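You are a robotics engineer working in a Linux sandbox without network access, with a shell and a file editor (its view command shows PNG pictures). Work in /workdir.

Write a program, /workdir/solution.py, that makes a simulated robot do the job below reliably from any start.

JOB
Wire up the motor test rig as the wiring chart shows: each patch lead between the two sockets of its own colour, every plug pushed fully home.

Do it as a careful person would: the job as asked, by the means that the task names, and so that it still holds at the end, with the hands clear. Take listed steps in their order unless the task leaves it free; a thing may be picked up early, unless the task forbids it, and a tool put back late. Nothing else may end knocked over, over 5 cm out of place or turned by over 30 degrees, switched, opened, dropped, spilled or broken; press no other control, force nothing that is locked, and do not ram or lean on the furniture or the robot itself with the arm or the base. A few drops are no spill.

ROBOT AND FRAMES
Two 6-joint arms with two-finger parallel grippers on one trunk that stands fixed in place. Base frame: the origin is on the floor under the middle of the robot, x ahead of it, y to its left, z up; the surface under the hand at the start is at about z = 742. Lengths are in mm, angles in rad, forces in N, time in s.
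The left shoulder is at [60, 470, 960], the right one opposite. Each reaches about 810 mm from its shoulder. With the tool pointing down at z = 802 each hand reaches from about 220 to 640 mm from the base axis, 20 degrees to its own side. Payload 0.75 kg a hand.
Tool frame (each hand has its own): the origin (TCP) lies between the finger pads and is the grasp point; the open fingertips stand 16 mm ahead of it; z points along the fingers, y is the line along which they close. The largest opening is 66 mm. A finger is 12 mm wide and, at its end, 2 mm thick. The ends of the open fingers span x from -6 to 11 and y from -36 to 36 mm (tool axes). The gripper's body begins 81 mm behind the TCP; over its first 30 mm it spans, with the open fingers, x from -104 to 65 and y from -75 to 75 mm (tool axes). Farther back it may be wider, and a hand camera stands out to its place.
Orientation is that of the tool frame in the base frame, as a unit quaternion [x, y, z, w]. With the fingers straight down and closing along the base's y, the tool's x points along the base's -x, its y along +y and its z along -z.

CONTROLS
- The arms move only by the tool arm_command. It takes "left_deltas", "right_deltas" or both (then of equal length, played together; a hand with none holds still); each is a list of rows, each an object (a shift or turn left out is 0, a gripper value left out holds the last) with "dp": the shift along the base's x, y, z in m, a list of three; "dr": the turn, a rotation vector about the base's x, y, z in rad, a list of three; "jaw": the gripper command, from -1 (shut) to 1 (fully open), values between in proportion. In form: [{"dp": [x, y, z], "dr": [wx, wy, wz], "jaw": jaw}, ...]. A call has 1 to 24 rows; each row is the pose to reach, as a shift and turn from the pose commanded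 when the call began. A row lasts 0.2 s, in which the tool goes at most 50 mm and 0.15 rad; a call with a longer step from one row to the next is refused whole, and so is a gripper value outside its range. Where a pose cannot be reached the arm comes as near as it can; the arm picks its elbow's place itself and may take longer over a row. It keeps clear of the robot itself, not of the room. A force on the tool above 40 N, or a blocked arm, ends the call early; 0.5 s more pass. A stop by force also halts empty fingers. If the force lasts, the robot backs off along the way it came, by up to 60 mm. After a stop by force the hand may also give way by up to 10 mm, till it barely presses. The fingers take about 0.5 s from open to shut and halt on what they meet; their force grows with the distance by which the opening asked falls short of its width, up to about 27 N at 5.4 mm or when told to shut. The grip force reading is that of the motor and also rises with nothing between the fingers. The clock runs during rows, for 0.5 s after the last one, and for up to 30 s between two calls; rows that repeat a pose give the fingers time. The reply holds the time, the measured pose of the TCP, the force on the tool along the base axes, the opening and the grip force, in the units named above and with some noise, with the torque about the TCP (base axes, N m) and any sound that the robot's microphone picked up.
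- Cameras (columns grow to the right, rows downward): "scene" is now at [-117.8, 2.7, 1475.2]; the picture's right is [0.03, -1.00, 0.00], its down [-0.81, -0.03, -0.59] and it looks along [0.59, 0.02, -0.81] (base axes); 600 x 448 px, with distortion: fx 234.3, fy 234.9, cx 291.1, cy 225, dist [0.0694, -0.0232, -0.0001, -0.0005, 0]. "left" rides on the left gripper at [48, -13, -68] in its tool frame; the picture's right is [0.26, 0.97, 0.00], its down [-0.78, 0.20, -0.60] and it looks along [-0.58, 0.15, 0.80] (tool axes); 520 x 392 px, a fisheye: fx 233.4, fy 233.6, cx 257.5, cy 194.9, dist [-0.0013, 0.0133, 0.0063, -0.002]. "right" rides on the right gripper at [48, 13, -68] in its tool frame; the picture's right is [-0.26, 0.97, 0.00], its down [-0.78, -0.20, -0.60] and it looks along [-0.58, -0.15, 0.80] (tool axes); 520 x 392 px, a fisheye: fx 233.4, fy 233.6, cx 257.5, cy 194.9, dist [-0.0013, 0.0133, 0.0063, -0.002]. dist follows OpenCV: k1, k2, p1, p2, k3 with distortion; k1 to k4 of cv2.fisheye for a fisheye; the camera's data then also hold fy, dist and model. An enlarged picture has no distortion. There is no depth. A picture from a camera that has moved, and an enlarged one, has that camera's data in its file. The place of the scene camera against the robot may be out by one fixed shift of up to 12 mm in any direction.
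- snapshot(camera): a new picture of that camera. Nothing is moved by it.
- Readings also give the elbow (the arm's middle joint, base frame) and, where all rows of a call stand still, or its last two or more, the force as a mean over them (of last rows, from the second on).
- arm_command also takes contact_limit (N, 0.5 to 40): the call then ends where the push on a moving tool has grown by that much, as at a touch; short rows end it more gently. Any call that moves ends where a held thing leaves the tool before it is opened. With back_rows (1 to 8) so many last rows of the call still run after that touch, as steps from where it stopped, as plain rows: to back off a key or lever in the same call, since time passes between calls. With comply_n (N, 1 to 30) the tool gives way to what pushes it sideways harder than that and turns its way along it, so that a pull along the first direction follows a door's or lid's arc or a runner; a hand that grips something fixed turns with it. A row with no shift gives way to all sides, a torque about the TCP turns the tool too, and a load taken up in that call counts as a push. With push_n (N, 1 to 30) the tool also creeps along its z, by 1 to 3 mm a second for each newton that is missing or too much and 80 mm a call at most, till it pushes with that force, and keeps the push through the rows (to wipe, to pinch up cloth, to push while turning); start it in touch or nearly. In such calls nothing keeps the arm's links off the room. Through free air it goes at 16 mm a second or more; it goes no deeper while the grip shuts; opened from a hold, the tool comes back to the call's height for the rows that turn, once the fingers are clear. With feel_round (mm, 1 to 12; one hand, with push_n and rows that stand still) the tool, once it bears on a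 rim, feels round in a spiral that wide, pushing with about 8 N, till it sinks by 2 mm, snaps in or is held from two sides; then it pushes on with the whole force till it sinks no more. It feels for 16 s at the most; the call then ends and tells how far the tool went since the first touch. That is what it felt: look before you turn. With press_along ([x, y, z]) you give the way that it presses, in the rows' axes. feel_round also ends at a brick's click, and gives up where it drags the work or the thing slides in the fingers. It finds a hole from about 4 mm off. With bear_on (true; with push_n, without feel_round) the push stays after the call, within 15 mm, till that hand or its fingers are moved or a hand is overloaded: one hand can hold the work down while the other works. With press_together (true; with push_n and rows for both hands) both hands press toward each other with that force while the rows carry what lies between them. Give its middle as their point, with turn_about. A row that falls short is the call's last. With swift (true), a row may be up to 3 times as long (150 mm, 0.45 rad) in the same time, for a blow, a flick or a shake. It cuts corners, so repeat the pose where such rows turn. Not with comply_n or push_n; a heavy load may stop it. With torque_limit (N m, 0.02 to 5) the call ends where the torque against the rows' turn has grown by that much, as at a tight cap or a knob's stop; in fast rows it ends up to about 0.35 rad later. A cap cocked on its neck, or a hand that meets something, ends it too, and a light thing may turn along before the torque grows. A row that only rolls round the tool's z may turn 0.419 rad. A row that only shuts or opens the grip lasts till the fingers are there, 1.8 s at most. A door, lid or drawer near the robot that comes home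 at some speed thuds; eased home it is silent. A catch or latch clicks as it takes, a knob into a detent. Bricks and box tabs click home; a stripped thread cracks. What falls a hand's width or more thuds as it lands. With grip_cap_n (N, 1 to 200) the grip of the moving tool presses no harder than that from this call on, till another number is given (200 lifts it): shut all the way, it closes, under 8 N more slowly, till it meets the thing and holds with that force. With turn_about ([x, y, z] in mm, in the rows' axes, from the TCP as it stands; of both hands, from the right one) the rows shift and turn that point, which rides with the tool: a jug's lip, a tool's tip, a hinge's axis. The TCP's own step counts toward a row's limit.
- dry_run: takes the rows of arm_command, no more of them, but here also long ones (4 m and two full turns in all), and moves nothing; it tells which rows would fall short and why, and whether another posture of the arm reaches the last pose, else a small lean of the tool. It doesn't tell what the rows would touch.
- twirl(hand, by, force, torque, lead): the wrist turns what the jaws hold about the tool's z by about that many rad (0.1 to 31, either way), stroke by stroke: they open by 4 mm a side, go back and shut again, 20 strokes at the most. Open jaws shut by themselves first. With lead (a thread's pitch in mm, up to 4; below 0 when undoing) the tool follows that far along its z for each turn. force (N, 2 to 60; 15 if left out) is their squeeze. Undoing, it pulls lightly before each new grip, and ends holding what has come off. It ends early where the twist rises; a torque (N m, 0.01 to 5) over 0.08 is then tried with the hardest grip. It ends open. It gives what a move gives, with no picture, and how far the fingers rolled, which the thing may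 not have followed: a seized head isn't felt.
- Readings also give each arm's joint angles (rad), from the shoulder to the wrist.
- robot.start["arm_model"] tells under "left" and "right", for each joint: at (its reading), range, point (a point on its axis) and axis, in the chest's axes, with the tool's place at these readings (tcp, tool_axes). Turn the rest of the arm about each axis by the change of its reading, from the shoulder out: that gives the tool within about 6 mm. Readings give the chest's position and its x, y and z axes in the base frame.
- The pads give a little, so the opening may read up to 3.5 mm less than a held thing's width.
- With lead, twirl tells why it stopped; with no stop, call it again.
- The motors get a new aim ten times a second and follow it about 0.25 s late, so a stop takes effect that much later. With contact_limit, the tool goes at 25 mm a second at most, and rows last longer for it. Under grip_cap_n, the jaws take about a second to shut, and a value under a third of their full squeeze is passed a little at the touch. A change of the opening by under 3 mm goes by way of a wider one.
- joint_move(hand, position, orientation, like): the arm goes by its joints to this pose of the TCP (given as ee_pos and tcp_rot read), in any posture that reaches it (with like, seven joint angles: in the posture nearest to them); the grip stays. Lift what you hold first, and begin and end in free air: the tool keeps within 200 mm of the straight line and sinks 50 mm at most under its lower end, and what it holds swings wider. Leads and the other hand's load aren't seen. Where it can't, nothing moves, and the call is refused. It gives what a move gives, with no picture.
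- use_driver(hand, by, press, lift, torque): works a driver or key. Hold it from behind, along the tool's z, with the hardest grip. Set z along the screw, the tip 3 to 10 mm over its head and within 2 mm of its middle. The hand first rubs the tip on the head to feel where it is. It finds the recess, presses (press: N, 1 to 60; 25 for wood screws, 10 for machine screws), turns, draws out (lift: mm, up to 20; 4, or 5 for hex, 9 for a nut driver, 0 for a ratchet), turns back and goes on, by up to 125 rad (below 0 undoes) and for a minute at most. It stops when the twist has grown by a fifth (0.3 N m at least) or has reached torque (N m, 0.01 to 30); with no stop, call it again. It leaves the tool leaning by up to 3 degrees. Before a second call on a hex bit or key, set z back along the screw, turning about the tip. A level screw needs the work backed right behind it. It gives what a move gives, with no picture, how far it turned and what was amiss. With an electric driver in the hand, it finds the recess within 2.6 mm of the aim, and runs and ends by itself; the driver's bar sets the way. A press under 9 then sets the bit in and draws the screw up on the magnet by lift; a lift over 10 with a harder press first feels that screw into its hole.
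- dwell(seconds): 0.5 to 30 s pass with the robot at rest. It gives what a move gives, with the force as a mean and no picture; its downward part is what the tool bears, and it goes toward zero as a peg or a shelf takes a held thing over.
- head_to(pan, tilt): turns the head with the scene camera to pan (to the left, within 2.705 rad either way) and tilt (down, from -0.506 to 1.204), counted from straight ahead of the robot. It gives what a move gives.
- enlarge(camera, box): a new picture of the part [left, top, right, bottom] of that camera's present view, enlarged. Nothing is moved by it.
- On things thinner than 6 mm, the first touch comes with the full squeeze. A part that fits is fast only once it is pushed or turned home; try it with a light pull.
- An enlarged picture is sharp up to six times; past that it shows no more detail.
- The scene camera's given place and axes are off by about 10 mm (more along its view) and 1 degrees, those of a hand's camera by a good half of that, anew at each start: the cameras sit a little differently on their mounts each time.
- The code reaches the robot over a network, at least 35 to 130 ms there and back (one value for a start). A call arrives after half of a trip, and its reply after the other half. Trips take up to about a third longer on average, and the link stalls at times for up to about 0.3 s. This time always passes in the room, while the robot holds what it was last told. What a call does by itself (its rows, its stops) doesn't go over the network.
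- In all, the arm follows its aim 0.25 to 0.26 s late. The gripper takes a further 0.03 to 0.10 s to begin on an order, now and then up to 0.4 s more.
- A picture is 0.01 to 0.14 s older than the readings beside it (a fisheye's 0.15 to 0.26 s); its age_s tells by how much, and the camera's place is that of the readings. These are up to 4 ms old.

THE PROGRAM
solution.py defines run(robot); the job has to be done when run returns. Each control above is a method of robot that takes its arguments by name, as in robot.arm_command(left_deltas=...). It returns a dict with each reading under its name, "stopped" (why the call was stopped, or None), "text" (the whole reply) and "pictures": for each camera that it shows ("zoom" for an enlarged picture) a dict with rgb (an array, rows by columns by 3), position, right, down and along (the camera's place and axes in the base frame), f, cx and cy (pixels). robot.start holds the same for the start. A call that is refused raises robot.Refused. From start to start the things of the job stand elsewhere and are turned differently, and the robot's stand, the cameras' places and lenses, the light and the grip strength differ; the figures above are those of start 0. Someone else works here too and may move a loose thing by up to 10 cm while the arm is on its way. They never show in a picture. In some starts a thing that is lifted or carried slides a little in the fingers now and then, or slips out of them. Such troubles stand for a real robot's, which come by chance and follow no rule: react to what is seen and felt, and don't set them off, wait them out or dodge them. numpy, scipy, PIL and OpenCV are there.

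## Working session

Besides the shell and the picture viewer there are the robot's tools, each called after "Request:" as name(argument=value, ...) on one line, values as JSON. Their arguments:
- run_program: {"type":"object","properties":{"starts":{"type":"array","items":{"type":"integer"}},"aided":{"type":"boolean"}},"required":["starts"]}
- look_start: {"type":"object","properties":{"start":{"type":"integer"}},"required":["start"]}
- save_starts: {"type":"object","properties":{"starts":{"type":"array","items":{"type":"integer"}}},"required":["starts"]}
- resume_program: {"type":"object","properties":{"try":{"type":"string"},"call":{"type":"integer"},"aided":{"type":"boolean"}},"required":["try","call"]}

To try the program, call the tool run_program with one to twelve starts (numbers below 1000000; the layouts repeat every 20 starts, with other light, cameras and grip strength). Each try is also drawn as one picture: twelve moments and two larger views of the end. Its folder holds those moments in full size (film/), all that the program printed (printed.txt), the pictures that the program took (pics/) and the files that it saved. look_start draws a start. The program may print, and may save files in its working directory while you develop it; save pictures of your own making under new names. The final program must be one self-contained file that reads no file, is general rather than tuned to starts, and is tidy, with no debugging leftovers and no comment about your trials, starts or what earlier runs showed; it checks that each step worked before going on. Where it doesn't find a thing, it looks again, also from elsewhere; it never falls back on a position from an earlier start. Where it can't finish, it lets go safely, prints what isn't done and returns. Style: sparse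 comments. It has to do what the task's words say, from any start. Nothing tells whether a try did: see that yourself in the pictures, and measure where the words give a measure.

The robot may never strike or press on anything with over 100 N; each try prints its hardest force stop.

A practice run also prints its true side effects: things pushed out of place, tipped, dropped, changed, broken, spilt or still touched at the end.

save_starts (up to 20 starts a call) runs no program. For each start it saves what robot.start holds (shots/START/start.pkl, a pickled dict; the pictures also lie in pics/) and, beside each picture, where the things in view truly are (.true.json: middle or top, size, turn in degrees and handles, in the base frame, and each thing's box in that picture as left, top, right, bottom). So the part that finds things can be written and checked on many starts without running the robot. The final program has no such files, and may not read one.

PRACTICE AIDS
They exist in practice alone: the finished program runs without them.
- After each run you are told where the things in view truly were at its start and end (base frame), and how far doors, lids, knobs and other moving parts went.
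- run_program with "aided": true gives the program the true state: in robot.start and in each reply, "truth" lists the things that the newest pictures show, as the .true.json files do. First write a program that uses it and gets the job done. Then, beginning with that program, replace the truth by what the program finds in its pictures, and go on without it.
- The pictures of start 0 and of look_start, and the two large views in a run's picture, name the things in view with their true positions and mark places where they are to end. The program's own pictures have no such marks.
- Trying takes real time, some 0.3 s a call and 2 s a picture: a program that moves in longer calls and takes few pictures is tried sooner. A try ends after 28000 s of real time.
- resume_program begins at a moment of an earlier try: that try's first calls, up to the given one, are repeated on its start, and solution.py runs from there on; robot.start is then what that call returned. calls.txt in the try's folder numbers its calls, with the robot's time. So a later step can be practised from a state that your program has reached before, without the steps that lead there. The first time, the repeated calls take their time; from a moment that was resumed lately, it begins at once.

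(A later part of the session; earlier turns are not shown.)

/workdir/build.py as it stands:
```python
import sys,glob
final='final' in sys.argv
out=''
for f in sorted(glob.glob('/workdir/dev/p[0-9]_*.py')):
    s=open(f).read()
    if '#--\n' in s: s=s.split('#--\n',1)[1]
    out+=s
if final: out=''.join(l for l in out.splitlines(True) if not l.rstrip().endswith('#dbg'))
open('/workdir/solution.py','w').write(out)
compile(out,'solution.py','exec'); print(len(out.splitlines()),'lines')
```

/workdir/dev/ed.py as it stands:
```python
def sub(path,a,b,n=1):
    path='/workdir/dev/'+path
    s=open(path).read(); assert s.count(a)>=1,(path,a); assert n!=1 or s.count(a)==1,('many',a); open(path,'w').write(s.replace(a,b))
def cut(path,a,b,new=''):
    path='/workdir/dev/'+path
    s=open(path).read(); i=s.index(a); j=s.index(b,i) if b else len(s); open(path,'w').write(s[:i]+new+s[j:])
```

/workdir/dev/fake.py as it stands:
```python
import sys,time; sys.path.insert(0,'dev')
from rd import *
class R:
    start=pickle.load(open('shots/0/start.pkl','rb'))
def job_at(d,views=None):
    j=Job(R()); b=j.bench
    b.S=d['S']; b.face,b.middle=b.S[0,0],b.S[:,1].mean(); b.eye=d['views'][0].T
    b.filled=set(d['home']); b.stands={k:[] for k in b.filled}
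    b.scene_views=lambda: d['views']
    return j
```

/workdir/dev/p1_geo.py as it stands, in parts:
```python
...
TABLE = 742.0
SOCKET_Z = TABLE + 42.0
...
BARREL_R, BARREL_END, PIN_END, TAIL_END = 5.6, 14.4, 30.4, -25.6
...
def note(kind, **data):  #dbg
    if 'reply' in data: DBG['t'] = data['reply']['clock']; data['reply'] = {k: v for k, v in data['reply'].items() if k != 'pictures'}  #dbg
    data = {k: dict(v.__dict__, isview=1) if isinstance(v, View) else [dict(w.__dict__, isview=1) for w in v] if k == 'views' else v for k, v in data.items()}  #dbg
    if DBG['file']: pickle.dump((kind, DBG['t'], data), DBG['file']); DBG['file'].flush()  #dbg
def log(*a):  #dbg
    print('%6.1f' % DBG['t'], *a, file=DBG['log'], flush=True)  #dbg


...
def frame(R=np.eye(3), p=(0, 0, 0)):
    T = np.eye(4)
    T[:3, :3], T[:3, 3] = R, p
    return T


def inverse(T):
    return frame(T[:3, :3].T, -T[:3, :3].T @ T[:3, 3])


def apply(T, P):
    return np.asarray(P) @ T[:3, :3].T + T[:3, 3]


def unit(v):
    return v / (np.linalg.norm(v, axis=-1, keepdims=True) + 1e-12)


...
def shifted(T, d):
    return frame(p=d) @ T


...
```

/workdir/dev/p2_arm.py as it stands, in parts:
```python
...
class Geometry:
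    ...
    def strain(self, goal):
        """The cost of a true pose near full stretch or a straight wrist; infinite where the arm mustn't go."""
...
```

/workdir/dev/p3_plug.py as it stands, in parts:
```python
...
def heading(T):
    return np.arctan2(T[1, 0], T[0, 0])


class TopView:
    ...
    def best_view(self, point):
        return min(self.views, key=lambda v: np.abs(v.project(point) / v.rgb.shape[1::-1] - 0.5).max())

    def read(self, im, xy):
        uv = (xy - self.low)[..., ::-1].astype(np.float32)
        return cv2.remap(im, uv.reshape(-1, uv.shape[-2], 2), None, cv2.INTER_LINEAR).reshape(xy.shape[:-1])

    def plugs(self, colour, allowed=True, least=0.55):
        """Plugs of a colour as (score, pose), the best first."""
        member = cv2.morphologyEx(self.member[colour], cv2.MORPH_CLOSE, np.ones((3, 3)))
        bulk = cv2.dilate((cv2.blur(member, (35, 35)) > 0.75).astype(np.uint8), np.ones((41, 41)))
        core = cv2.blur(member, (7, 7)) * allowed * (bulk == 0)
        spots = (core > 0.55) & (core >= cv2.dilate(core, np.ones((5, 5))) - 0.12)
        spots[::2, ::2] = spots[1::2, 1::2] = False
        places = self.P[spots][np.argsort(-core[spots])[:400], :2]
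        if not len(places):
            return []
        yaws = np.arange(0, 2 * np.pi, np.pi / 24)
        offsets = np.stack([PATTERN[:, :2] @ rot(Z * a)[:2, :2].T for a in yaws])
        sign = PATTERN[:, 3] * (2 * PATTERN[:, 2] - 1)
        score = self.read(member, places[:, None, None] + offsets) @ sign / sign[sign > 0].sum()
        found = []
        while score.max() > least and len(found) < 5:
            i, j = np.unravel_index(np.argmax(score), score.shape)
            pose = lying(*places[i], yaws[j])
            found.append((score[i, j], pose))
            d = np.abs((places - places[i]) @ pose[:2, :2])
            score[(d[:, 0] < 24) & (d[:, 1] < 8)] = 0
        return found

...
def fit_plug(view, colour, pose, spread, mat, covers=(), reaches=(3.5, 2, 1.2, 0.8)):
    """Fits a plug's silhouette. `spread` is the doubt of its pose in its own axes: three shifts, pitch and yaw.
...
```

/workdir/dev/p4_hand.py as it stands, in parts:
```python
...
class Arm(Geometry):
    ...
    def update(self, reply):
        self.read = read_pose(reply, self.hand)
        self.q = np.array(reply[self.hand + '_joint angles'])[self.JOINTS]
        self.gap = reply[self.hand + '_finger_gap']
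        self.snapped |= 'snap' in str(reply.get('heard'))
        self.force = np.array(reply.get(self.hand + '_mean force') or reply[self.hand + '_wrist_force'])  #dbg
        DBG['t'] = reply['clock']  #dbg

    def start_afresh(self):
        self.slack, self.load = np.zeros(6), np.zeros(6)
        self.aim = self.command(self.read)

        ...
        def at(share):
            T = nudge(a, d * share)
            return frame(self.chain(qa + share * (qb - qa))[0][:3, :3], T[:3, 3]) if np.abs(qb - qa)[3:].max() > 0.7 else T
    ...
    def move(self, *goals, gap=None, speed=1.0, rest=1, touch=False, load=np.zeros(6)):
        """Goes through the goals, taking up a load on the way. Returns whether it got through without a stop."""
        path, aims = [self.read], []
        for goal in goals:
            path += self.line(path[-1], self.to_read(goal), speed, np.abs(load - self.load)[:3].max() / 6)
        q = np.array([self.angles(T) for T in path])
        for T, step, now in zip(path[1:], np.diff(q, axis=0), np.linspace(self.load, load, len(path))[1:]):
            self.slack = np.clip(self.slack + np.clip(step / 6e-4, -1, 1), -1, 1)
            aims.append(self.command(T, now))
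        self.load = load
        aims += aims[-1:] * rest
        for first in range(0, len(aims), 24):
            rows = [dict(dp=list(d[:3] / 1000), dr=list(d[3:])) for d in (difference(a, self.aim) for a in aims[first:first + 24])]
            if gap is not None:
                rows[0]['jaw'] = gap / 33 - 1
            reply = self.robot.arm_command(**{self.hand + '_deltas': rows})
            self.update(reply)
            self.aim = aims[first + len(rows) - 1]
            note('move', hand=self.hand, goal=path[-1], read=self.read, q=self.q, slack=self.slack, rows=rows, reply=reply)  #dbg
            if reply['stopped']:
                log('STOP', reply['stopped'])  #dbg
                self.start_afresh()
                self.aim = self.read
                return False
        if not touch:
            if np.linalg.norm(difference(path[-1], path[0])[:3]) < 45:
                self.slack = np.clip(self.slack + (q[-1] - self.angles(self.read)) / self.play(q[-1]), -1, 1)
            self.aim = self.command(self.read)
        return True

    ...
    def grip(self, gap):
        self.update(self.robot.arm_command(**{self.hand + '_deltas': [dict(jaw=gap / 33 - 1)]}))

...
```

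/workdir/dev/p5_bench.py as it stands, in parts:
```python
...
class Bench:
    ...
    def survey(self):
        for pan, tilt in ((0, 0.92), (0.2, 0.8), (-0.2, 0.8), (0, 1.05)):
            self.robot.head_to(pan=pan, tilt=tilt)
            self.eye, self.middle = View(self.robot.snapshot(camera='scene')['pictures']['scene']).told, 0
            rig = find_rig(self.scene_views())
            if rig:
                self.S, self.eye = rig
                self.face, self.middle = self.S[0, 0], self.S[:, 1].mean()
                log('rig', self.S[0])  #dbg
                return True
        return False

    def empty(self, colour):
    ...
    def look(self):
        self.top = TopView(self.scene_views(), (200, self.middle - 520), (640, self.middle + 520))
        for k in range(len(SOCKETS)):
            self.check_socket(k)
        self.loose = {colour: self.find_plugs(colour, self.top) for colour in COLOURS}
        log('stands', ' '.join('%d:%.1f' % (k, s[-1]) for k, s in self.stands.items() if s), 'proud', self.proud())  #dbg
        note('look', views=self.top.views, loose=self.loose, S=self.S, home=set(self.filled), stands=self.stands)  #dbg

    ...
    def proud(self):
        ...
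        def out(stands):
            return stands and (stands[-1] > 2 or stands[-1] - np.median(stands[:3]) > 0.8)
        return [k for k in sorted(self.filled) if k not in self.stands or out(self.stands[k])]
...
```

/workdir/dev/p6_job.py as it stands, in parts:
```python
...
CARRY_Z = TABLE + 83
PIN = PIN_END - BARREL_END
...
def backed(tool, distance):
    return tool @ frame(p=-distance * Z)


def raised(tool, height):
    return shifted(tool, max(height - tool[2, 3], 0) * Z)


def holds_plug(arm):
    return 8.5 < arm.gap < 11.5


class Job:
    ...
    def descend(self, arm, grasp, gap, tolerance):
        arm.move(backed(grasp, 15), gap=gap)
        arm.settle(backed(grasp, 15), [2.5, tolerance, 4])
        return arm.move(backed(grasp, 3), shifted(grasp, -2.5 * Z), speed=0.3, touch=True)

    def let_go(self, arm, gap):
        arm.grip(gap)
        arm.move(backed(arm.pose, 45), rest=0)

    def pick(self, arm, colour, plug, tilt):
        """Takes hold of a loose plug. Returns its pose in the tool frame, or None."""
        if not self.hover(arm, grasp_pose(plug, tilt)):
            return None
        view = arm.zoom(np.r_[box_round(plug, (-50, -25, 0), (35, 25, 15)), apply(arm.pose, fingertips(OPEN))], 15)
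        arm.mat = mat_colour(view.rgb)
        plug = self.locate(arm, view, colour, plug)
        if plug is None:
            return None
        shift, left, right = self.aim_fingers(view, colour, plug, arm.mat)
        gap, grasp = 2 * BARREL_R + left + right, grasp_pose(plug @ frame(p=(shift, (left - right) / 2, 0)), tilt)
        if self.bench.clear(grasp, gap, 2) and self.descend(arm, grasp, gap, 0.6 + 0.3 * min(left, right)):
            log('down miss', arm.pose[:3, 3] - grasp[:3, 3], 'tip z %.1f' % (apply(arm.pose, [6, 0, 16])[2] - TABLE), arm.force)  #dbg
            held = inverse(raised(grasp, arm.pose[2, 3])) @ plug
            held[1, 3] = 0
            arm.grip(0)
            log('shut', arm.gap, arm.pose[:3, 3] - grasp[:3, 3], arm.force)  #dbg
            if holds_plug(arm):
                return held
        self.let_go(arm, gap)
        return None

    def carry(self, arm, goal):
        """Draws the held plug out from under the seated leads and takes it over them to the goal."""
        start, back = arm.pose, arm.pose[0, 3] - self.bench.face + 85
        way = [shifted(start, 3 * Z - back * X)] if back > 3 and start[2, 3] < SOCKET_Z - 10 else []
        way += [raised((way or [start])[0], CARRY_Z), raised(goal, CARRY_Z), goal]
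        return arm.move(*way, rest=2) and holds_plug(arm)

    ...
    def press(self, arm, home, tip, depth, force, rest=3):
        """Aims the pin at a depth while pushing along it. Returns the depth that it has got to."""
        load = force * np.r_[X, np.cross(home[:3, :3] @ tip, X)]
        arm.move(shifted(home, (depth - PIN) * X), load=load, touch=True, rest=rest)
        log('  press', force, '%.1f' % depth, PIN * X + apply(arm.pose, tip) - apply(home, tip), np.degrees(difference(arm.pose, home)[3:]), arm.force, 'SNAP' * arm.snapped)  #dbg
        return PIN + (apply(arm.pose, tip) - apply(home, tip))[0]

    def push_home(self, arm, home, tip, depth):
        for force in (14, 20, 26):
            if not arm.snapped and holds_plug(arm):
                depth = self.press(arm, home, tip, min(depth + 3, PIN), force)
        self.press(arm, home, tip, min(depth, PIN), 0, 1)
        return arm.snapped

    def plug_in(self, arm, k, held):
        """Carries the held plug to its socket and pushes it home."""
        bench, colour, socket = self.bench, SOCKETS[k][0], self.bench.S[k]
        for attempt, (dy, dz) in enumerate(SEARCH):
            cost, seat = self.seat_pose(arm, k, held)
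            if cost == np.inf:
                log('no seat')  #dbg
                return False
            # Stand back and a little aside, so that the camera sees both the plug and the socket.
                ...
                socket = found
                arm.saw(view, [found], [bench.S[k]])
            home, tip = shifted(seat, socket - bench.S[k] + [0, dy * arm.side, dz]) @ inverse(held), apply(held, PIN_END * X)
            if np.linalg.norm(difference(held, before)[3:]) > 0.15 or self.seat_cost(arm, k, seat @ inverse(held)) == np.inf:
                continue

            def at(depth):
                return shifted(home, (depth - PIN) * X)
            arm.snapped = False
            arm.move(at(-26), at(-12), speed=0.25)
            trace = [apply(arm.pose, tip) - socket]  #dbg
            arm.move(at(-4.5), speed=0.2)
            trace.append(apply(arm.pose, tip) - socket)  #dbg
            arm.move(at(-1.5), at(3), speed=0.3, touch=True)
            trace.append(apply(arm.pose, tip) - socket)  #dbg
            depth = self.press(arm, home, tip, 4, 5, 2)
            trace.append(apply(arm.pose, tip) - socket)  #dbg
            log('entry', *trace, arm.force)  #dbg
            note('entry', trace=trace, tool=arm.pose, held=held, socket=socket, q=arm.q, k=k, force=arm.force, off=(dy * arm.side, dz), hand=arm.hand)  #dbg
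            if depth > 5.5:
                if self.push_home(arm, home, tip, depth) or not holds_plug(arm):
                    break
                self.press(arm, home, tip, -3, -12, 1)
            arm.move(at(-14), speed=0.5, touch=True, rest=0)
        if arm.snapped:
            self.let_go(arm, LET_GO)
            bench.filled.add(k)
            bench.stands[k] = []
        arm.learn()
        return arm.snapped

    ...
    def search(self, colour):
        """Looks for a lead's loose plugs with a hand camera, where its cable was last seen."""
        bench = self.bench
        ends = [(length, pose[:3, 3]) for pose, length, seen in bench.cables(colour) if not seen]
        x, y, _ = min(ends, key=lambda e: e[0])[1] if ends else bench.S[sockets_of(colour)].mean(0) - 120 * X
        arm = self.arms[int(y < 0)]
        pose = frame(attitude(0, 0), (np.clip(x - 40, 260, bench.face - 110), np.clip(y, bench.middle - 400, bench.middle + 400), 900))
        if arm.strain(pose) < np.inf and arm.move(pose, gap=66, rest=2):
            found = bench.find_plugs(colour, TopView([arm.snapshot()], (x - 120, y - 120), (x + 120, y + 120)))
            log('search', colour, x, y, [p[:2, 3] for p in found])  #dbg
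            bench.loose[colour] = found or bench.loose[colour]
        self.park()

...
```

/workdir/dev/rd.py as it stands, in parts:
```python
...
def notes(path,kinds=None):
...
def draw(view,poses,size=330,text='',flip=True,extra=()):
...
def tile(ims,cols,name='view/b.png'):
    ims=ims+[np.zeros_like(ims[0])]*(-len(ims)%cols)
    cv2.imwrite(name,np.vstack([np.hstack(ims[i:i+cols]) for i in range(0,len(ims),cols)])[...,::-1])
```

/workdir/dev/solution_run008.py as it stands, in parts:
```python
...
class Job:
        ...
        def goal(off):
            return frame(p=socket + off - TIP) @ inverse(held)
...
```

```bash
cd /workdir && cat runs/013_start5/log.txt | cut -c1-200 | sed -n '16,200p'; echo; cat runs/013_start1/log.txt | cut -c1-200 | sed -n '16,200p' | grep -v settle
```

```text
  57.0 stands  proud []
  57.0 == tug white [342.61 173.81 747.6 ] [-70.  -0.  -0.] left
  68.6   settle [-0.99 -1.16 -0.16]
  71.6 tug grip 1.6 tip z 1.4
  74.2 tugged 1.6 [-71.22   0.69   3.26] [ 3.6 -3.3 -4.2]
  85.3 look black 2 [1.8]
  85.3 stands  proud []
  85.3 == tug orange [399.31 -28.01 747.6 ] [-120.1   -49.75   -0.  ] right
  93.1   settle [ 0.97 -0.61  0.56]
  96.0 tug grip 2.0 tip z -0.1
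  99.0 tugged 2.0 [-113.61  -44.57    5.38] [ 3.   6.2 -3.5]
 105.8 look black 2 [1.72]
 105.8 stands  proud []
 111.0 hover red share 0.95 h 2.6 shift [-0.89  0.25  2.6 ] [0.28 2.13 0.07] q [ 0.69  0.41  1.98 -0.51  0.49  0.93]
 111.0   room [18.24  0.    5.    5.  ]
 112.7   settle [ 0.54  0.44 -0.4 ]
 114.6 down miss [ 0.34 -0.99  1.14] tip z 1.1 [-8.   3.9  9.7]
 115.6 shut 10.1 [ 1.37 -2.3   0.97] [-7.14  3.22  9.79]
 115.6 put down (array([365.  , 165.97]), np.float64(0.0))
 127.9 look black 2 [1.67]
 127.9 stands  proud []
 133.1 search blue 410.8905075052745 -64.02919666038673 [array([392.92, -78.41]), array([ 405.68, -118.13])]
 136.8 == way purple cost 1.9 [ 476.97 -216.56] 14 to 17 -227.0 right 15
 141.2 hover purple share 1.00 h 3.6 shift [-1.45  1.02  3.56] [-1.31  5.15 -0.51] q [ 0.58  0.45  1.86 -0.09  0.56  0.52]
 141.2   room [12.05  0.    5.    5.  ]
 142.9   settle [-0.26 -2.58 -0.46]
 144.1   settle [-0.12 -2.27  1.17]
 145.3   settle [-1.14  0.69  0.55]
 147.2 down miss [-0.59 -0.72 -0.52] tip z -0.5 [-9.4 -5.   7.2]
 148.2 shut 9.8 [-0.01  0.9  -0.5 ] [-7.49 -3.81  6.07]
 151.8 held share 0.90 [ 0.74 -0.2   0.45] [ 0.    1.2  -0.73] q [ 0.6   0.51  1.8  -0.19  0.61  0.87]
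 151.8 socket [ 0.    1.46 -0.27] [0.86 0.55]
 158.9   press 5 4.0 [ 5.21 -0.45 -1.23] [ 0.05 -0.16  0.31] [-7.11 -1.43 -1.49] 
 158.9 entry [-11.73  -1.55  -0.24] [-4.06 -0.49 -1.51] [ 2.42 -0.34 -1.31] [ 5.21 -0.75 -0.93] [-7.11 -1.43 -1.49]
 161.7 held share 0.92 [-0.07 -0.03  0.01] [ 0.    0.42 -0.09] q [ 0.61  0.51  1.81 -0.21  0.58  0.89]
 161.7 socket [0.   1.03 0.46] [0.84 0.6 ]
 168.7   press 5 4.0 [ 2.82  0.04 -0.85] [0.06 0.14 0.24] [-10.73  -2.86  -0.17] 
 168.7 entry [-13.95  -1.13  -1.29] [-4.57 -0.72  0.85] [ 1.63  0.33 -0.26] [ 2.82 -0.26 -0.55] [-10.73  -2.86  -0.17]
 171.5 held share 0.90 [-0.12 -0.06  0.07] [ 0.    0.35 -0.19] q [ 0.62  0.5   1.82 -0.24  0.57  0.91]
 171.5 socket [0.   0.73 0.36] [0.85 0.63]
 178.6   press 5 4.0 [ 4.55  0.59 -2.37] [-0.24  0.15  0.47] [-9.67 -2.23 -2.17] 
 178.6 entry [-14.93  -2.27  -1.77] [-4.11 -2.29  2.  ] [ 2.06 -0.81 -0.42] [ 4.55 -0.51 -1.47] [-9.67 -2.23 -2.17]
 181.3 held share 0.90 [-0.09  0.01  0.08] [-0.    0.38 -0.01] q [ 0.61  0.5   1.83 -0.24  0.56  0.91]
 181.3 socket [0.   0.83 0.36] [0.84 0.61]
 188.4   press 5 4.0 [ 2.62 -0.79 -1.35] [-0.27  0.14  0.12] [-8.65 -1.32 -2.59] 
 188.4 entry [-12.59   1.26   0.37] [-3.48  0.21  0.62] [ 2.08  0.82 -0.55] [ 2.62  0.11 -0.45] [-8.65 -1.32 -2.59]
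 191.2 held share 0.88 [-0.05 -0.01  0.03] [ 0.    0.13 -0.02] q [ 0.61  0.5   1.83 -0.25  0.56  0.92]
 191.2 socket [0.   0.53 0.37] [0.84 0.61]
 198.3   press 5 4.0 [ 5.37 -0.06 -0.81] [-0.03 -0.16  0.17] [-8.6  -2.3  -0.92] 
 198.3 entry [-12.04  -2.06  -1.62] [-3.29 -1.29 -0.76] [ 3.04 -0.38 -1.55] [ 5.37 -0.26 -1.81] [-8.6  -2.3  -0.92]
 201.0 held share 0.94 [-0.02 -0.01  0.02] [-0.    0.07 -0.03] q [ 0.62  0.5   1.84 -0.27  0.55  0.94]
 201.0 socket [0.   0.88 0.16] [0.85 0.59]
 208.1   press 5 4.0 [ 3.09 -0.71 -2.59] [-0.47  0.35  0.51] [-11.59  -3.28  -0.76] 
 208.1 entry [-12.69  -1.56   0.64] [-4.12 -1.5   1.47] [ 1.11 -1.58  0.58] [ 3.09 -0.91 -0.79] [-11.59  -3.28  -0.76]
 210.8 held share 0.85 [ 0.08 -0.   -0.09] [ 0.   -0.18  0.06] q [ 0.61  0.5   1.84 -0.26  0.56  0.93]
 210.8 socket [ 0.    1.   -0.04] [0.85 0.55]
 217.9   press 5 4.0 [ 4.53  0.85 -0.44] [ 0.15 -0.01  0.46] [-6.61 -0.26 -4.75] 
 217.9 entry [-11.69  -2.24  -0.01] [-5.34 -2.78 -0.04] [ 2.53 -1.38 -1.61] [ 4.53 -0.75 -0.94] [-6.61 -0.26 -4.75]
 220.7 held share 0.92 [-0.03  0.02  0.02] [-0.    0.11  0.01] q [ 0.62  0.5   1.84 -0.25  0.56  0.92]
 220.7 socket [0.   0.86 0.4 ] [0.84 0.61]
 227.8   press 5 4.0 [ 4.44 -1.99 -1.11] [-0.29  0.07  0.27] [-8.48 -3.04 -5.23] 
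 227.8 entry [-12.01   0.79  -1.21] [-3.54  0.1  -1.23] [ 3.79 -0.53 -1.75] [ 4.44 -0.59 -1.61] [-8.48 -3.04 -5.23]
 230.5 held share 0.92 [-0.   -0.04 -0.03] [ 0.    0.06 -0.08] q [ 0.61  0.5   1.83 -0.26  0.56  0.92]
 230.5 socket [0.   0.83 0.41] [0.85 0.6 ]
 237.6   press 5 4.0 [ 4.44 -0.83 -1.43] [-0.13  0.05  0.69] [-5.74 -0.12 -7.13] 
 237.6 entry [-12.19  -0.89  -1.77] [-4.69 -1.26 -1.82] [ 3.03 -0.53 -2.18] [ 4.44 -0.83 -1.43] [-5.74 -0.12 -7.13]
 239.0 put down (array([ 330.  , -174.03]), np.float64(0.0))
 251.1 look black 2 []
 251.1 stands  proud []

  58.0 stands  proud []
  58.0 == tug white [345.73 -45.82 747.6 ] [-70.  -0.  -0.] right
  68.8 tug grip 2.1 tip z -1.1
  71.4 tugged 2.1 [-69.85   2.76   5.  ] [ 2.1  6.7 -4.3]
  78.5 stands  proud []
  78.5 == tug orange [ 330.07 -207.58  747.6 ] [-70.  -0.  -0.] right
  93.3 tug grip 1.8 tip z -1.6
  95.9 tugged 1.8 [-71.08   0.24   5.32] [ 4.2  3.4 -3.6]
 107.2 stands  proud []
 113.6 hover red share 0.93 h 2.1 shift [-2.36  0.13  2.17] [-0.17  1.57  0.1 ] q [ 1.03  0.76  1.4  -0.64  0.88  1.59]
 113.6   room [17.48  0.    5.    5.  ]
 116.8 down miss [ 1.64 -3.01  0.27] tip z 0.3 [-5.6  5.8  3.5]
 117.8 shut 10.1 [ 2.38 -4.07  0.18] [-3.68  4.28  3.17]
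 117.8 put down (array([365. , 169.8]), np.float64(0.0))
 130.2 stands  proud []
 134.3 search blue 369.4794252891665 -280.2048827921983 [array([ 389.41, -289.03]), array([ 388.12, -330.73])]
 136.8 == way purple cost 2.6 [ 372.17 -368.25] -8 to 13 -298.0 right 30
 140.1 hover purple share 0.97 h 2.6 shift [-3.96  1.83  2.57] [ 0.33  2.29 -0.46] q [ 0.59  0.17  2.5  -1.38  0.31  2.  ]
 140.1   room [8.31 0.   5.   5.  ]
 143.8 down miss [ 1.38  0.36 -0.43] tip z -0.4 [-8.4 -1.8 10.9]
 145.2 shut 10.1 [ 2.11 -2.4  -0.63] [-9.46 -2.68 12.21]
 148.5 held share 0.98 [-1.46 -0.19  1.26] [-0.   -2.01 -1.04] q [ 0.67  0.44  2.05 -0.99  0.47  1.46]
 148.5 socket [0.   0.15 0.57] [0.79 0.72]
 155.2   press 5 4.0 [ 5.94  0.27 -0.05] [-0.2   0.03  0.34] [-8.93 -2.6   1.93] 
 155.2 entry [-10.25  -0.15  -0.51] [-4.06 -0.78 -1.95] [ 3.21 -0.02  0.38] [ 5.94 -0.03  0.25] [-8.93 -2.6   1.93]
 157.2   press 14 8.9 [12.12  0.02 -0.12] [-0.38 -0.34  0.67] [-15.5   -1.48   0.24] 
 158.8   press 20 15.1 [16.34  0.03  0.03] [-0.58 -0.42  0.64] [-29.39  -2.97   4.04] SNAP
 160.7   press 0 16.0 [16.37  0.41 -0.32] [-0.24 -0.22 -0.23] [-3.7  0.6 -0.3] SNAP
 166.1 look orange 2 [1.8  1.66]
 166.1 look blue 2 [1.97]
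 166.1 stands 13:-0.8 proud []
 166.1 == way black cost 0.8 [434.38 230.95] 19 to 1 127.0 left 30
 171.5 hover black share 0.78 h -1.2 shift [ 2.5   1.31 -1.14] [ 0.68 -1.95  0.22] q [ 0.76  0.47  1.94 -0.82  0.66  1.8 ]
 171.5   room [3.24 0.   5.   5.  ]
 175.2 down miss [-0.27 -0.98  0.66] tip z 0.7 [-8.8  3.6  9.2]
 176.2 shut 10.1 [ 0.9  -1.9   0.48] [-7.26  3.27  9.57]
 180.0 held share 0.68 [1.13 0.23 0.79] [-0.   -1.69 -0.28] q [ 0.84  0.62  1.68 -0.72  0.63  1.47]
 180.0 socket [0.   0.56 0.49] [0.78 0.37]
 186.7   press 5 4.0 [ 4.28 -0.5  -0.69] [ 0.08  0.04 -0.06] [-3.56 -1.98 -6.57] 
 186.7 entry [-10.83  -0.22  -0.04] [-3.83 -0.01 -0.61] [ 4.05 -0.03 -0.37] [ 4.28 -0.2  -0.39] [-3.56 -1.98 -6.57]
 189.5 held share 0.74 [ 0.62  0.04 -0.39] [ 0.   -0.35  0.11] q [ 0.83  0.63  1.65 -0.65  0.65  1.4 ]
 189.5 socket [0.   0.73 0.49] [0.79 0.34]
 195.8   press 5 4.0 [ 3.97 -0.52 -0.24] [ 0.13 -0.09 -0.18] [-5.47 -0.61 -4.76] 
 195.8 entry [-11.03   1.83  -0.78] [-2.57  2.42  0.21] [ 3.4   0.6  -0.06] [ 3.97 -0.22  0.06] [-5.47 -0.61 -4.76]
 198.6 held share 0.66 [ 0.29  0.02 -0.14] [-0.   -0.3   0.05] q [ 0.83  0.62  1.67 -0.64  0.64  1.39]
 198.6 socket [ 0.    0.02 -0.01] [0.79 0.4 ]
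 205.4   press 5 4.0 [ 4.82 -0.73 -0.55] [ 0.02  0.15 -0.62] [-0.73 -4.84 -6.13] 
 205.4 entry [-11.44   2.67   0.33] [-3.33  1.8   2.13] [3.53 0.36 0.65] [4.82 0.37 0.35] [-0.73 -4.84 -6.13]
 208.2 held share 0.71 [ 0.03  0.07 -0.12] [0.   0.39 0.22] q [ 0.83  0.62  1.66 -0.63  0.65  1.37]
 208.2 socket [0.   0.39 0.32] [0.79 0.34]
 215.0   press 5 4.0 [ 4.1   0.93 -0.53] [0.1  0.1  0.21] [-5.17 -1.06 -4.72] 
 215.0 entry [-12.09   0.28   0.34] [-4.23 -0.28  0.55] [3.67 0.03 0.15] [4.1  0.03 0.37] [-5.17 -1.06 -4.72]
 217.7 held share 0.71 [ 0.12  0.02 -0.06] [ 0.   -0.06  0.11] q [ 0.83  0.62  1.66 -0.63  0.64  1.36]
 217.7 socket [0.   0.52 0.33] [0.79 0.4 ]
 224.5   press 5 4.0 [ 5.17 -0.36  0.58] [ 0.36 -0.3  -0.68] [ 0.41 -4.82 -6.13] 
 224.5 entry [-12.1    0.37  -0.9 ] [-4.2   0.38 -0.45] [ 3.21 -0.31 -1.05] [ 5.17 -0.16 -0.42] [ 0.41 -4.82 -6.13]
 227.2 held share 0.69 [-0.87 -0.08  0.59] [0.01 1.16 0.12] q [ 0.83  0.62  1.66 -0.64  0.64  1.37]
 227.2 socket [0.   0.41 0.35] [0.79 0.36]
 234.4   press 5 4.0 [ 2.15 -2.42 -0.82] [-0.09 -0.17 -0.55] [-12.36   5.13   1.94] 
 234.4 entry [-12.3    1.12   0.61] [-4.4  -0.61  0.91] [ 1.69 -1.89  1.15] [ 2.15 -2.22  0.98] [-12.36   5.13   1.94]
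 237.2 held share 0.72 [ 1.29  0.11 -0.88] [ 0.01 -1.63 -0.1 ] q [ 0.84  0.62  1.67 -0.68  0.62  1.42]
 237.2 socket [0.   0.97 0.45] [0.82 0.33]
 244.3   press 5 4.0 [ 5.61 -1.93 -0.25] [-0.04  0.01 -0.41] [-6.9   3.25 -0.66] 
 244.3 entry [-12.2    3.82  -0.62] [-5.02  3.09 -0.22] [ 2.8   2.1  -1.36] [ 5.61 -0.33 -0.75] [-6.9   3.25 -0.66]
 246.3   press 14 8.6 [12.92 -2.38 -0.33] [-0.06 -0.47 -1.12] [-12.98   1.1   -3.99] 
 247.9   press 20 15.9 [18.92 -2.87 -0.37] [-0.07 -0.73 -1.48] [-22.04   2.14  -2.21] SNAP
 249.8   press 0 16.0 [18.35 -1.88 -0.01] [-0.66 -0.25 -0.09] [ 8.6 -4.3 -9.6] SNAP
 256.2 look green 2 [1.62 1.57]
 256.2 look orange 2 [1.79 1.68]
 256.2 look blue 2 [1.97]
 256.2 stands 13:-0.7 1:-0.8 proud []
 256.2 == again 1 -0.8025786719174448 0.0 left
 267.2 shut 9.8 [0.58 0.24 0.41] [-4.52  3.3   2.34]
 269.3   press 14 16.0 [17.7  -0.7   0.03] [ 0.05 -0.34 -0.76] [-7.9  -5.61 -4.32] 
 270.9   press 20 16.0 [17.8  -0.98  0.25] [ 0.02 -0.35 -0.64] [-17.03  -1.74  -7.91] 
 272.5   press 26 16.0 [17.78 -1.32  0.91] [-0.01 -0.46 -0.54] [-24.06  -1.51  -8.93] 
 274.7   press 0 16.0 [17.38 -0.04  1.16] [-0.24 -0.23 -0.12] [ 4.6 -1.3 -6.1] 
 281.0 look green 2 [1.59 1.57]
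 281.0 look orange 2 [1.8  1.68]
 281.0 look blue 2 [1.97]
 281.0 stands 13:-0.8 1:-1.0 proud []
 281.0 == again 13 -0.7530583015933985 0.5 right
 290.3 shut 10.1 [2.   0.19 0.95] [-4.07 -1.25  2.43]
 292.5   press 14 16.0 [19.12  0.31  1.34] [-0.06 -0.57  0.3 ] [-6.05  4.22 -4.69] 
 294.1   press 20 16.0 [19.19  0.18  1.55] [-0.07 -0.7   0.31] [-11.95   5.01  -6.56] 
 295.6   press 26 16.0 [19.28  0.54  1.72] [-0.35 -0.64  0.94] [-18.7    2.7   -7.34] 
 298.0   press 0 16.0 [19.21  0.88  1.72] [ 0.1  -0.83  0.12] [ 8.7  3.7 -8.1] 
 303.3 look green 2 [1.57 1.57]
 303.3 look orange 2 [1.79 1.64]
 303.3 look blue 2 [1.97 1.34]
 303.3 stands 13:-0.7 1:-1.1 proud []
 307.2 search purple 333.1423027317495 -362.36642575417727 [array([ 371.85, -413.22])]
 309.6 == tug purple [ 322.04 -345.76  747.6 ] [-49.5  49.5  -0. ] right
 318.6 tug grip 1.8 tip z -1.4
 321.2 tugged 1.4 [-49.74  49.8    3.69] [-1.7 -3.7  2.2]
 328.1 look green 2 [1.6  1.52]
 328.1 look orange 2 [1.8]
 328.1 stands 13:-0.8 1:-1.1 proud []
```

```bash
cd /workdir && cat > dev/t6.py <<'E'
import sys; sys.path.insert(0,'dev')
from fake import *
L=list(notes(sys.argv[1],('look',)))
c=sys.argv[2]; ims=[]
for i in map(int,sys.argv[3:]):
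    k,t,d=L[i]; j=job_at(d); b=j.bench; b.look(); top=b.top
    free = (top.P[..., 0] < b.face - 4) | (np.abs(top.P[..., 1] - b.middle) > 335)
    for score,pose in top.plugs(c,free,0.3):
        fit = fit_plug(top.best_view(pose[:3, 3]), c, pose, [3, 2, 0.3, 0.02, 0.15], top.mat)
        print(i,'%.2f %.2f'%(score,fit.share),pose[:2,3],np.degrees(heading(pose)).round())
    ims.append(np.clip(255*(top.rgb/255)**0.8,0,255).astype(np.uint8)[::-1,::-1][60:])
    ims.append((top.member[c][::-1,::-1,None]*[255,255,255]).astype(np.uint8)[60:])
tile(ims,1)
E
python3 dev/t6.py runs/013_start5 black 0 -1 | grep -v stands
```

```text
0 0.99 0.26 [221.   571.97] 90.0
0 0.84 0.95 [445.   445.97] -38.0
0 0.83 0.98 [422.   410.97] -38.0
0 0.65 0.29 [221.   397.97] -98.0
0 0.64 0.26 [219.   547.97] -105.0
   0.0 look black 2 []
-1 0.98 0.26 [221.   569.97] 90.0
-1 0.71 0.57 [437.   451.97] 165.0
-1 0.68 0.53 [410.   418.97] 150.0
-1 0.65 0.29 [221.   401.97] -98.0
-1 0.64 0.24 [220.   470.97] -98.0
```

View /workdir/view/b.png

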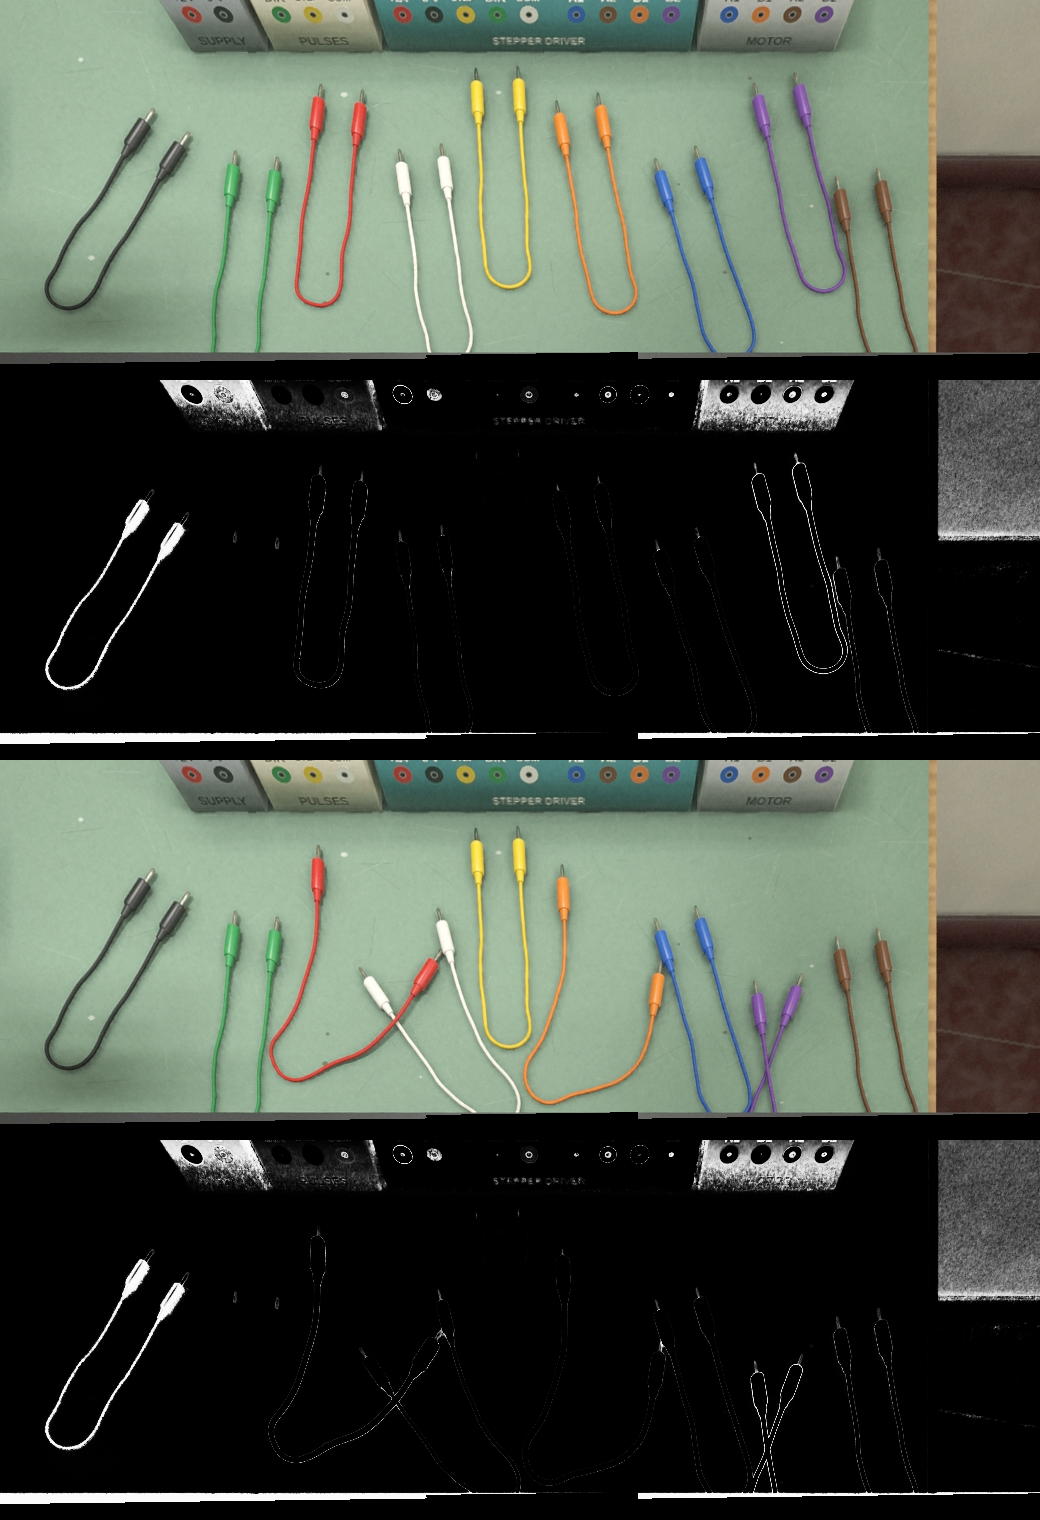

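```bash
cd /workdir && python3 - <<'E'
import sys; sys.path.insert(0,'dev')
from ed import *
sub('p3_plug.py',"cv2.blur(member, (35, 35)) > 0.75","cv2.blur(member + ~self.seen, (35, 35)) > 0.7")
sub('p3_plug.py',"uv.reshape(-1, uv.shape[-2], 2)","uv.reshape(len(uv), -1, 2)")
sub('p3_plug.py',"[:400]","[:1500]") if False else None
sub('p3_plug.py',"[:400, :2]","[:1500, :2]")
E
python3 dev/t6.py runs/013_start5 black 0 -1 | grep -v stands
cat > dev/v1.py <<'E'
import sys; sys.path.insert(0,'dev')
from rd import *
# v1.py run[:t0:t1] ... : hover / held fits
ims=[]
for a in sys.argv[1:]:
    run,t0,t1=(a.split(':')+['0','9999'])[:3] if ':' in a else (a,0,9999)
    N=list(notes('runs/'+run,('hover','held','socket')))
    for i,(k,t,d) in enumerate(N):
        if k=='socket' or not float(t0)<=t<=float(t1): continue
        s=N[i+1][2] if k=='held' and i+1<len(N) and N[i+1][0]=='socket' else {}
        ims.append(draw(d['view'],[(d['seen'],(255,255,0))],400,'%s %s %.0f'%(run[-7:],k,t),extra=[s.get('found')]))
tile(ims,4)
E
python3 dev/v1.py 013_start0:100:175 013_start3:140:170 013_start5:140:155 013_start1:170:182
```

```text
0 0.91 0.95 [423.   411.97] -30.0
0 0.91 0.95 [446.   446.97] -30.0
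0 0.73 0.27 [580.   412.97] 82.0
0 0.68 0.22 [ 424.   -365.03] 90.0
0 0.66 0.38 [566.   410.97] -150.0
-1 0.91 0.91 [423.   411.97] -30.0
-1 0.90 0.97 [446.   446.97] -30.0
-1 0.73 0.32 [577.   407.97] 105.0
-1 0.70 0.42 [563.   407.97] -143.0
-1 0.57 0.24 [425.   459.97] 135.0Traceback (most recent call last):
  File "<stdin>", line 6, in <module>
  File "/workdir/dev/ed.py", line 3, in sub
    s=open(path).read(); assert s.count(a)>=1,(path,a); assert n!=1 or s.count(a)==1,('many',a); open(path,'w').write(s.replace(a,b))
                                ^^^^^^^^^^^^^
AssertionError: ('/workdir/dev/p3_plug.py', '[:400, :2]')
```

View /workdir/view/b.png

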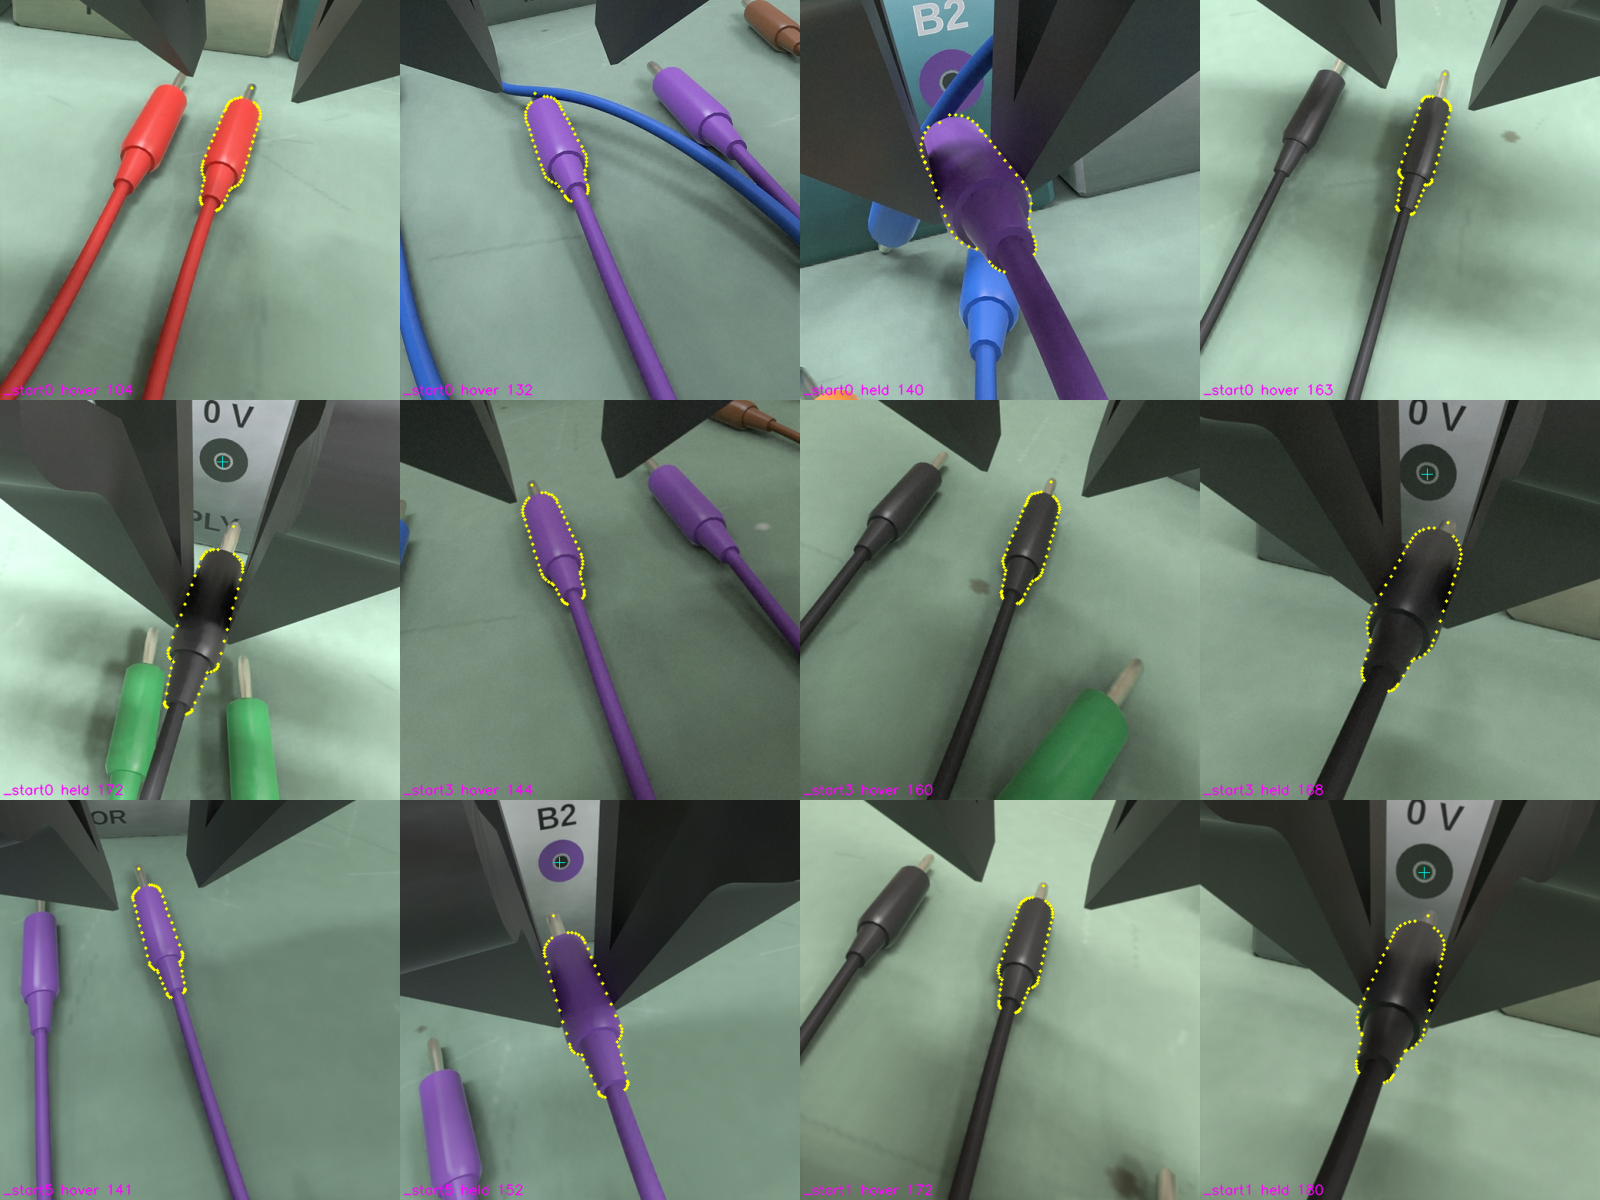

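```bash
cd /workdir && grep -n "400" dev/p3_plug.py
```

```text
46:        places = self.P[spots][np.argsort(-core[spots])[:400], :2]
```

```bash
cd /workdir && python3 - <<'E'
import sys; sys.path.insert(0,'dev')
from ed import *
sub('p3_plug.py',"[:400], :2]","[:1200], :2]")
sub('p4_hand.py','''        self.snapped |= 'snap' in str(reply.get('heard'))
''','''        self.snapped |= 'snap' in str(reply.get('heard'))
        if reply.get('stopped'):
            log('STOP', reply['stopped'])  #dbg
            self.start_afresh()
            self.aim = self.read
''')
sub('p4_hand.py','''            self.update(reply)
            self.aim = aims[first + len(rows) - 1]
''','''            self.aim = aims[first + len(rows) - 1]
            self.update(reply)
''')
sub('p4_hand.py','''                log('STOP', reply['stopped'])  #dbg
                self.start_afresh()
                self.aim = self.read
                return False
''','''                return False
''')
sub('p6_job.py','''        return arm.move(backed(grasp, 3), shifted(grasp, -2.5 * Z), speed=0.3, touch=True)
''','''        down = arm.move(backed(grasp, 3), shifted(grasp, -2 * Z), speed=0.3, touch=True)
        log('down miss', arm.pose[:3, 3] - grasp[:3, 3], 'tip z %.1f' % (apply(arm.pose, [6, 0, 16])[2] - TABLE), arm.force)  #dbg
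        return down and arm.move(arm.pose, touch=True, rest=0)
''')
cut('p6_job.py',"            log('down miss', arm.pose[:3, 3] - grasp[:3, 3], 'tip z %.1f' % (apply(arm.pose, [6, 0, 16])[2] - TABLE), arm.force)  #dbg\n            held","        self.let_go(arm, gap)",'''            arm.grip(0)
            log('shut', arm.gap, arm.pose[:3, 3] - grasp[:3, 3], arm.force)  #dbg
            if holds_plug(arm):
                held = inverse(frame(grasp[:3, :3], [*arm.pose[:2, 3], grasp[2, 3]])) @ plug
                held[1, 3] = 0
                return held
''')
cut('p6_job.py','''        """Draws the held plug out from under''','''        return arm.move(*way, rest=2)''','''        """Draws the held plug out from under other leads and takes it over them to the goal."""
        start, way = arm.pose, []
        if start[2, 3] < SOCKET_Z - 12:
            start = shifted(start, 28 * unit(start[:3, 0] * [1, 1, 0]) + 3 * Z)
            start[0, 3] = min(start[0, 3], self.bench.face - 85)
            way.append(start)
        way += [raised(start, CARRY_Z), raised(goal, CARRY_Z), goal]
''')
cut('p6_job.py','    def push_home(','    def plug_in(','''    def push_home(self, arm, home, tip):
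        """Pushes harder as long as the pin goes on into the socket, till it snaps home. Returns its depth."""
        arm.snapped, depth = False, PIN + (apply(arm.pose, tip) - apply(home, tip))[0]
        for force, least in ((11, min(depth + 2.5, 7)), (16, 8), (21, 8), (26, 8)):
            depth = self.press(arm, home, tip, min(depth + 2, PIN), force)
            if arm.snapped or depth < least or not holds_plug(arm):
                break
        return self.press(arm, home, tip, min(depth, PIN), 0, 1)

''')
cut('p6_job.py',"            depth = self.press(arm, home, tip, 4, 5, 2)","        if arm.snapped:\n            self.let_go",'''            log('entry', *trace, arm.force)  #dbg
            depth = self.push_home(arm, home, tip)
            trace.append(apply(arm.pose, tip) - socket)  #dbg
            note('entry', trace=trace, tool=arm.pose, held=held, socket=socket, q=arm.q, k=k, off=(dy * arm.side, dz), hand=arm.hand, snapped=arm.snapped, found=found)  #dbg
            if arm.snapped or not holds_plug(arm):
                break
            if depth > 7:
                self.press(arm, home, tip, -3, -12, 1)
            arm.move(at(-14), speed=0.5, touch=True, rest=0)
''')
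sub('p6_job.py',"            arm.snapped = False\n            arm.move(at(-26)","            arm.move(at(-26)")
sub('p6_job.py','''                arm.snapped = False
                self.push_home(arm, home, apply(held, PIN_END * X), PIN - out)''','''                self.push_home(arm, home, apply(held, PIN_END * X))''')
sub('p6_job.py',"        arm = self.arms[int(y < 0)]\n","")
sub('p6_job.py',"        if arm.strain(pose) < np.inf and arm.move(pose, gap=66","        arm = min(self.arms, key=lambda a: a.strain(pose))\n        if arm.strain(pose) < np.inf and arm.move(pose, gap=66")
sub('p5_bench.py',"stands[-1] - np.median(stands[:3]) > 0.8","np.mean(stands[-2:]) - np.median(stands[:3]) > 0.8")
E
python3 build.py
```

```text
1331 lines
```

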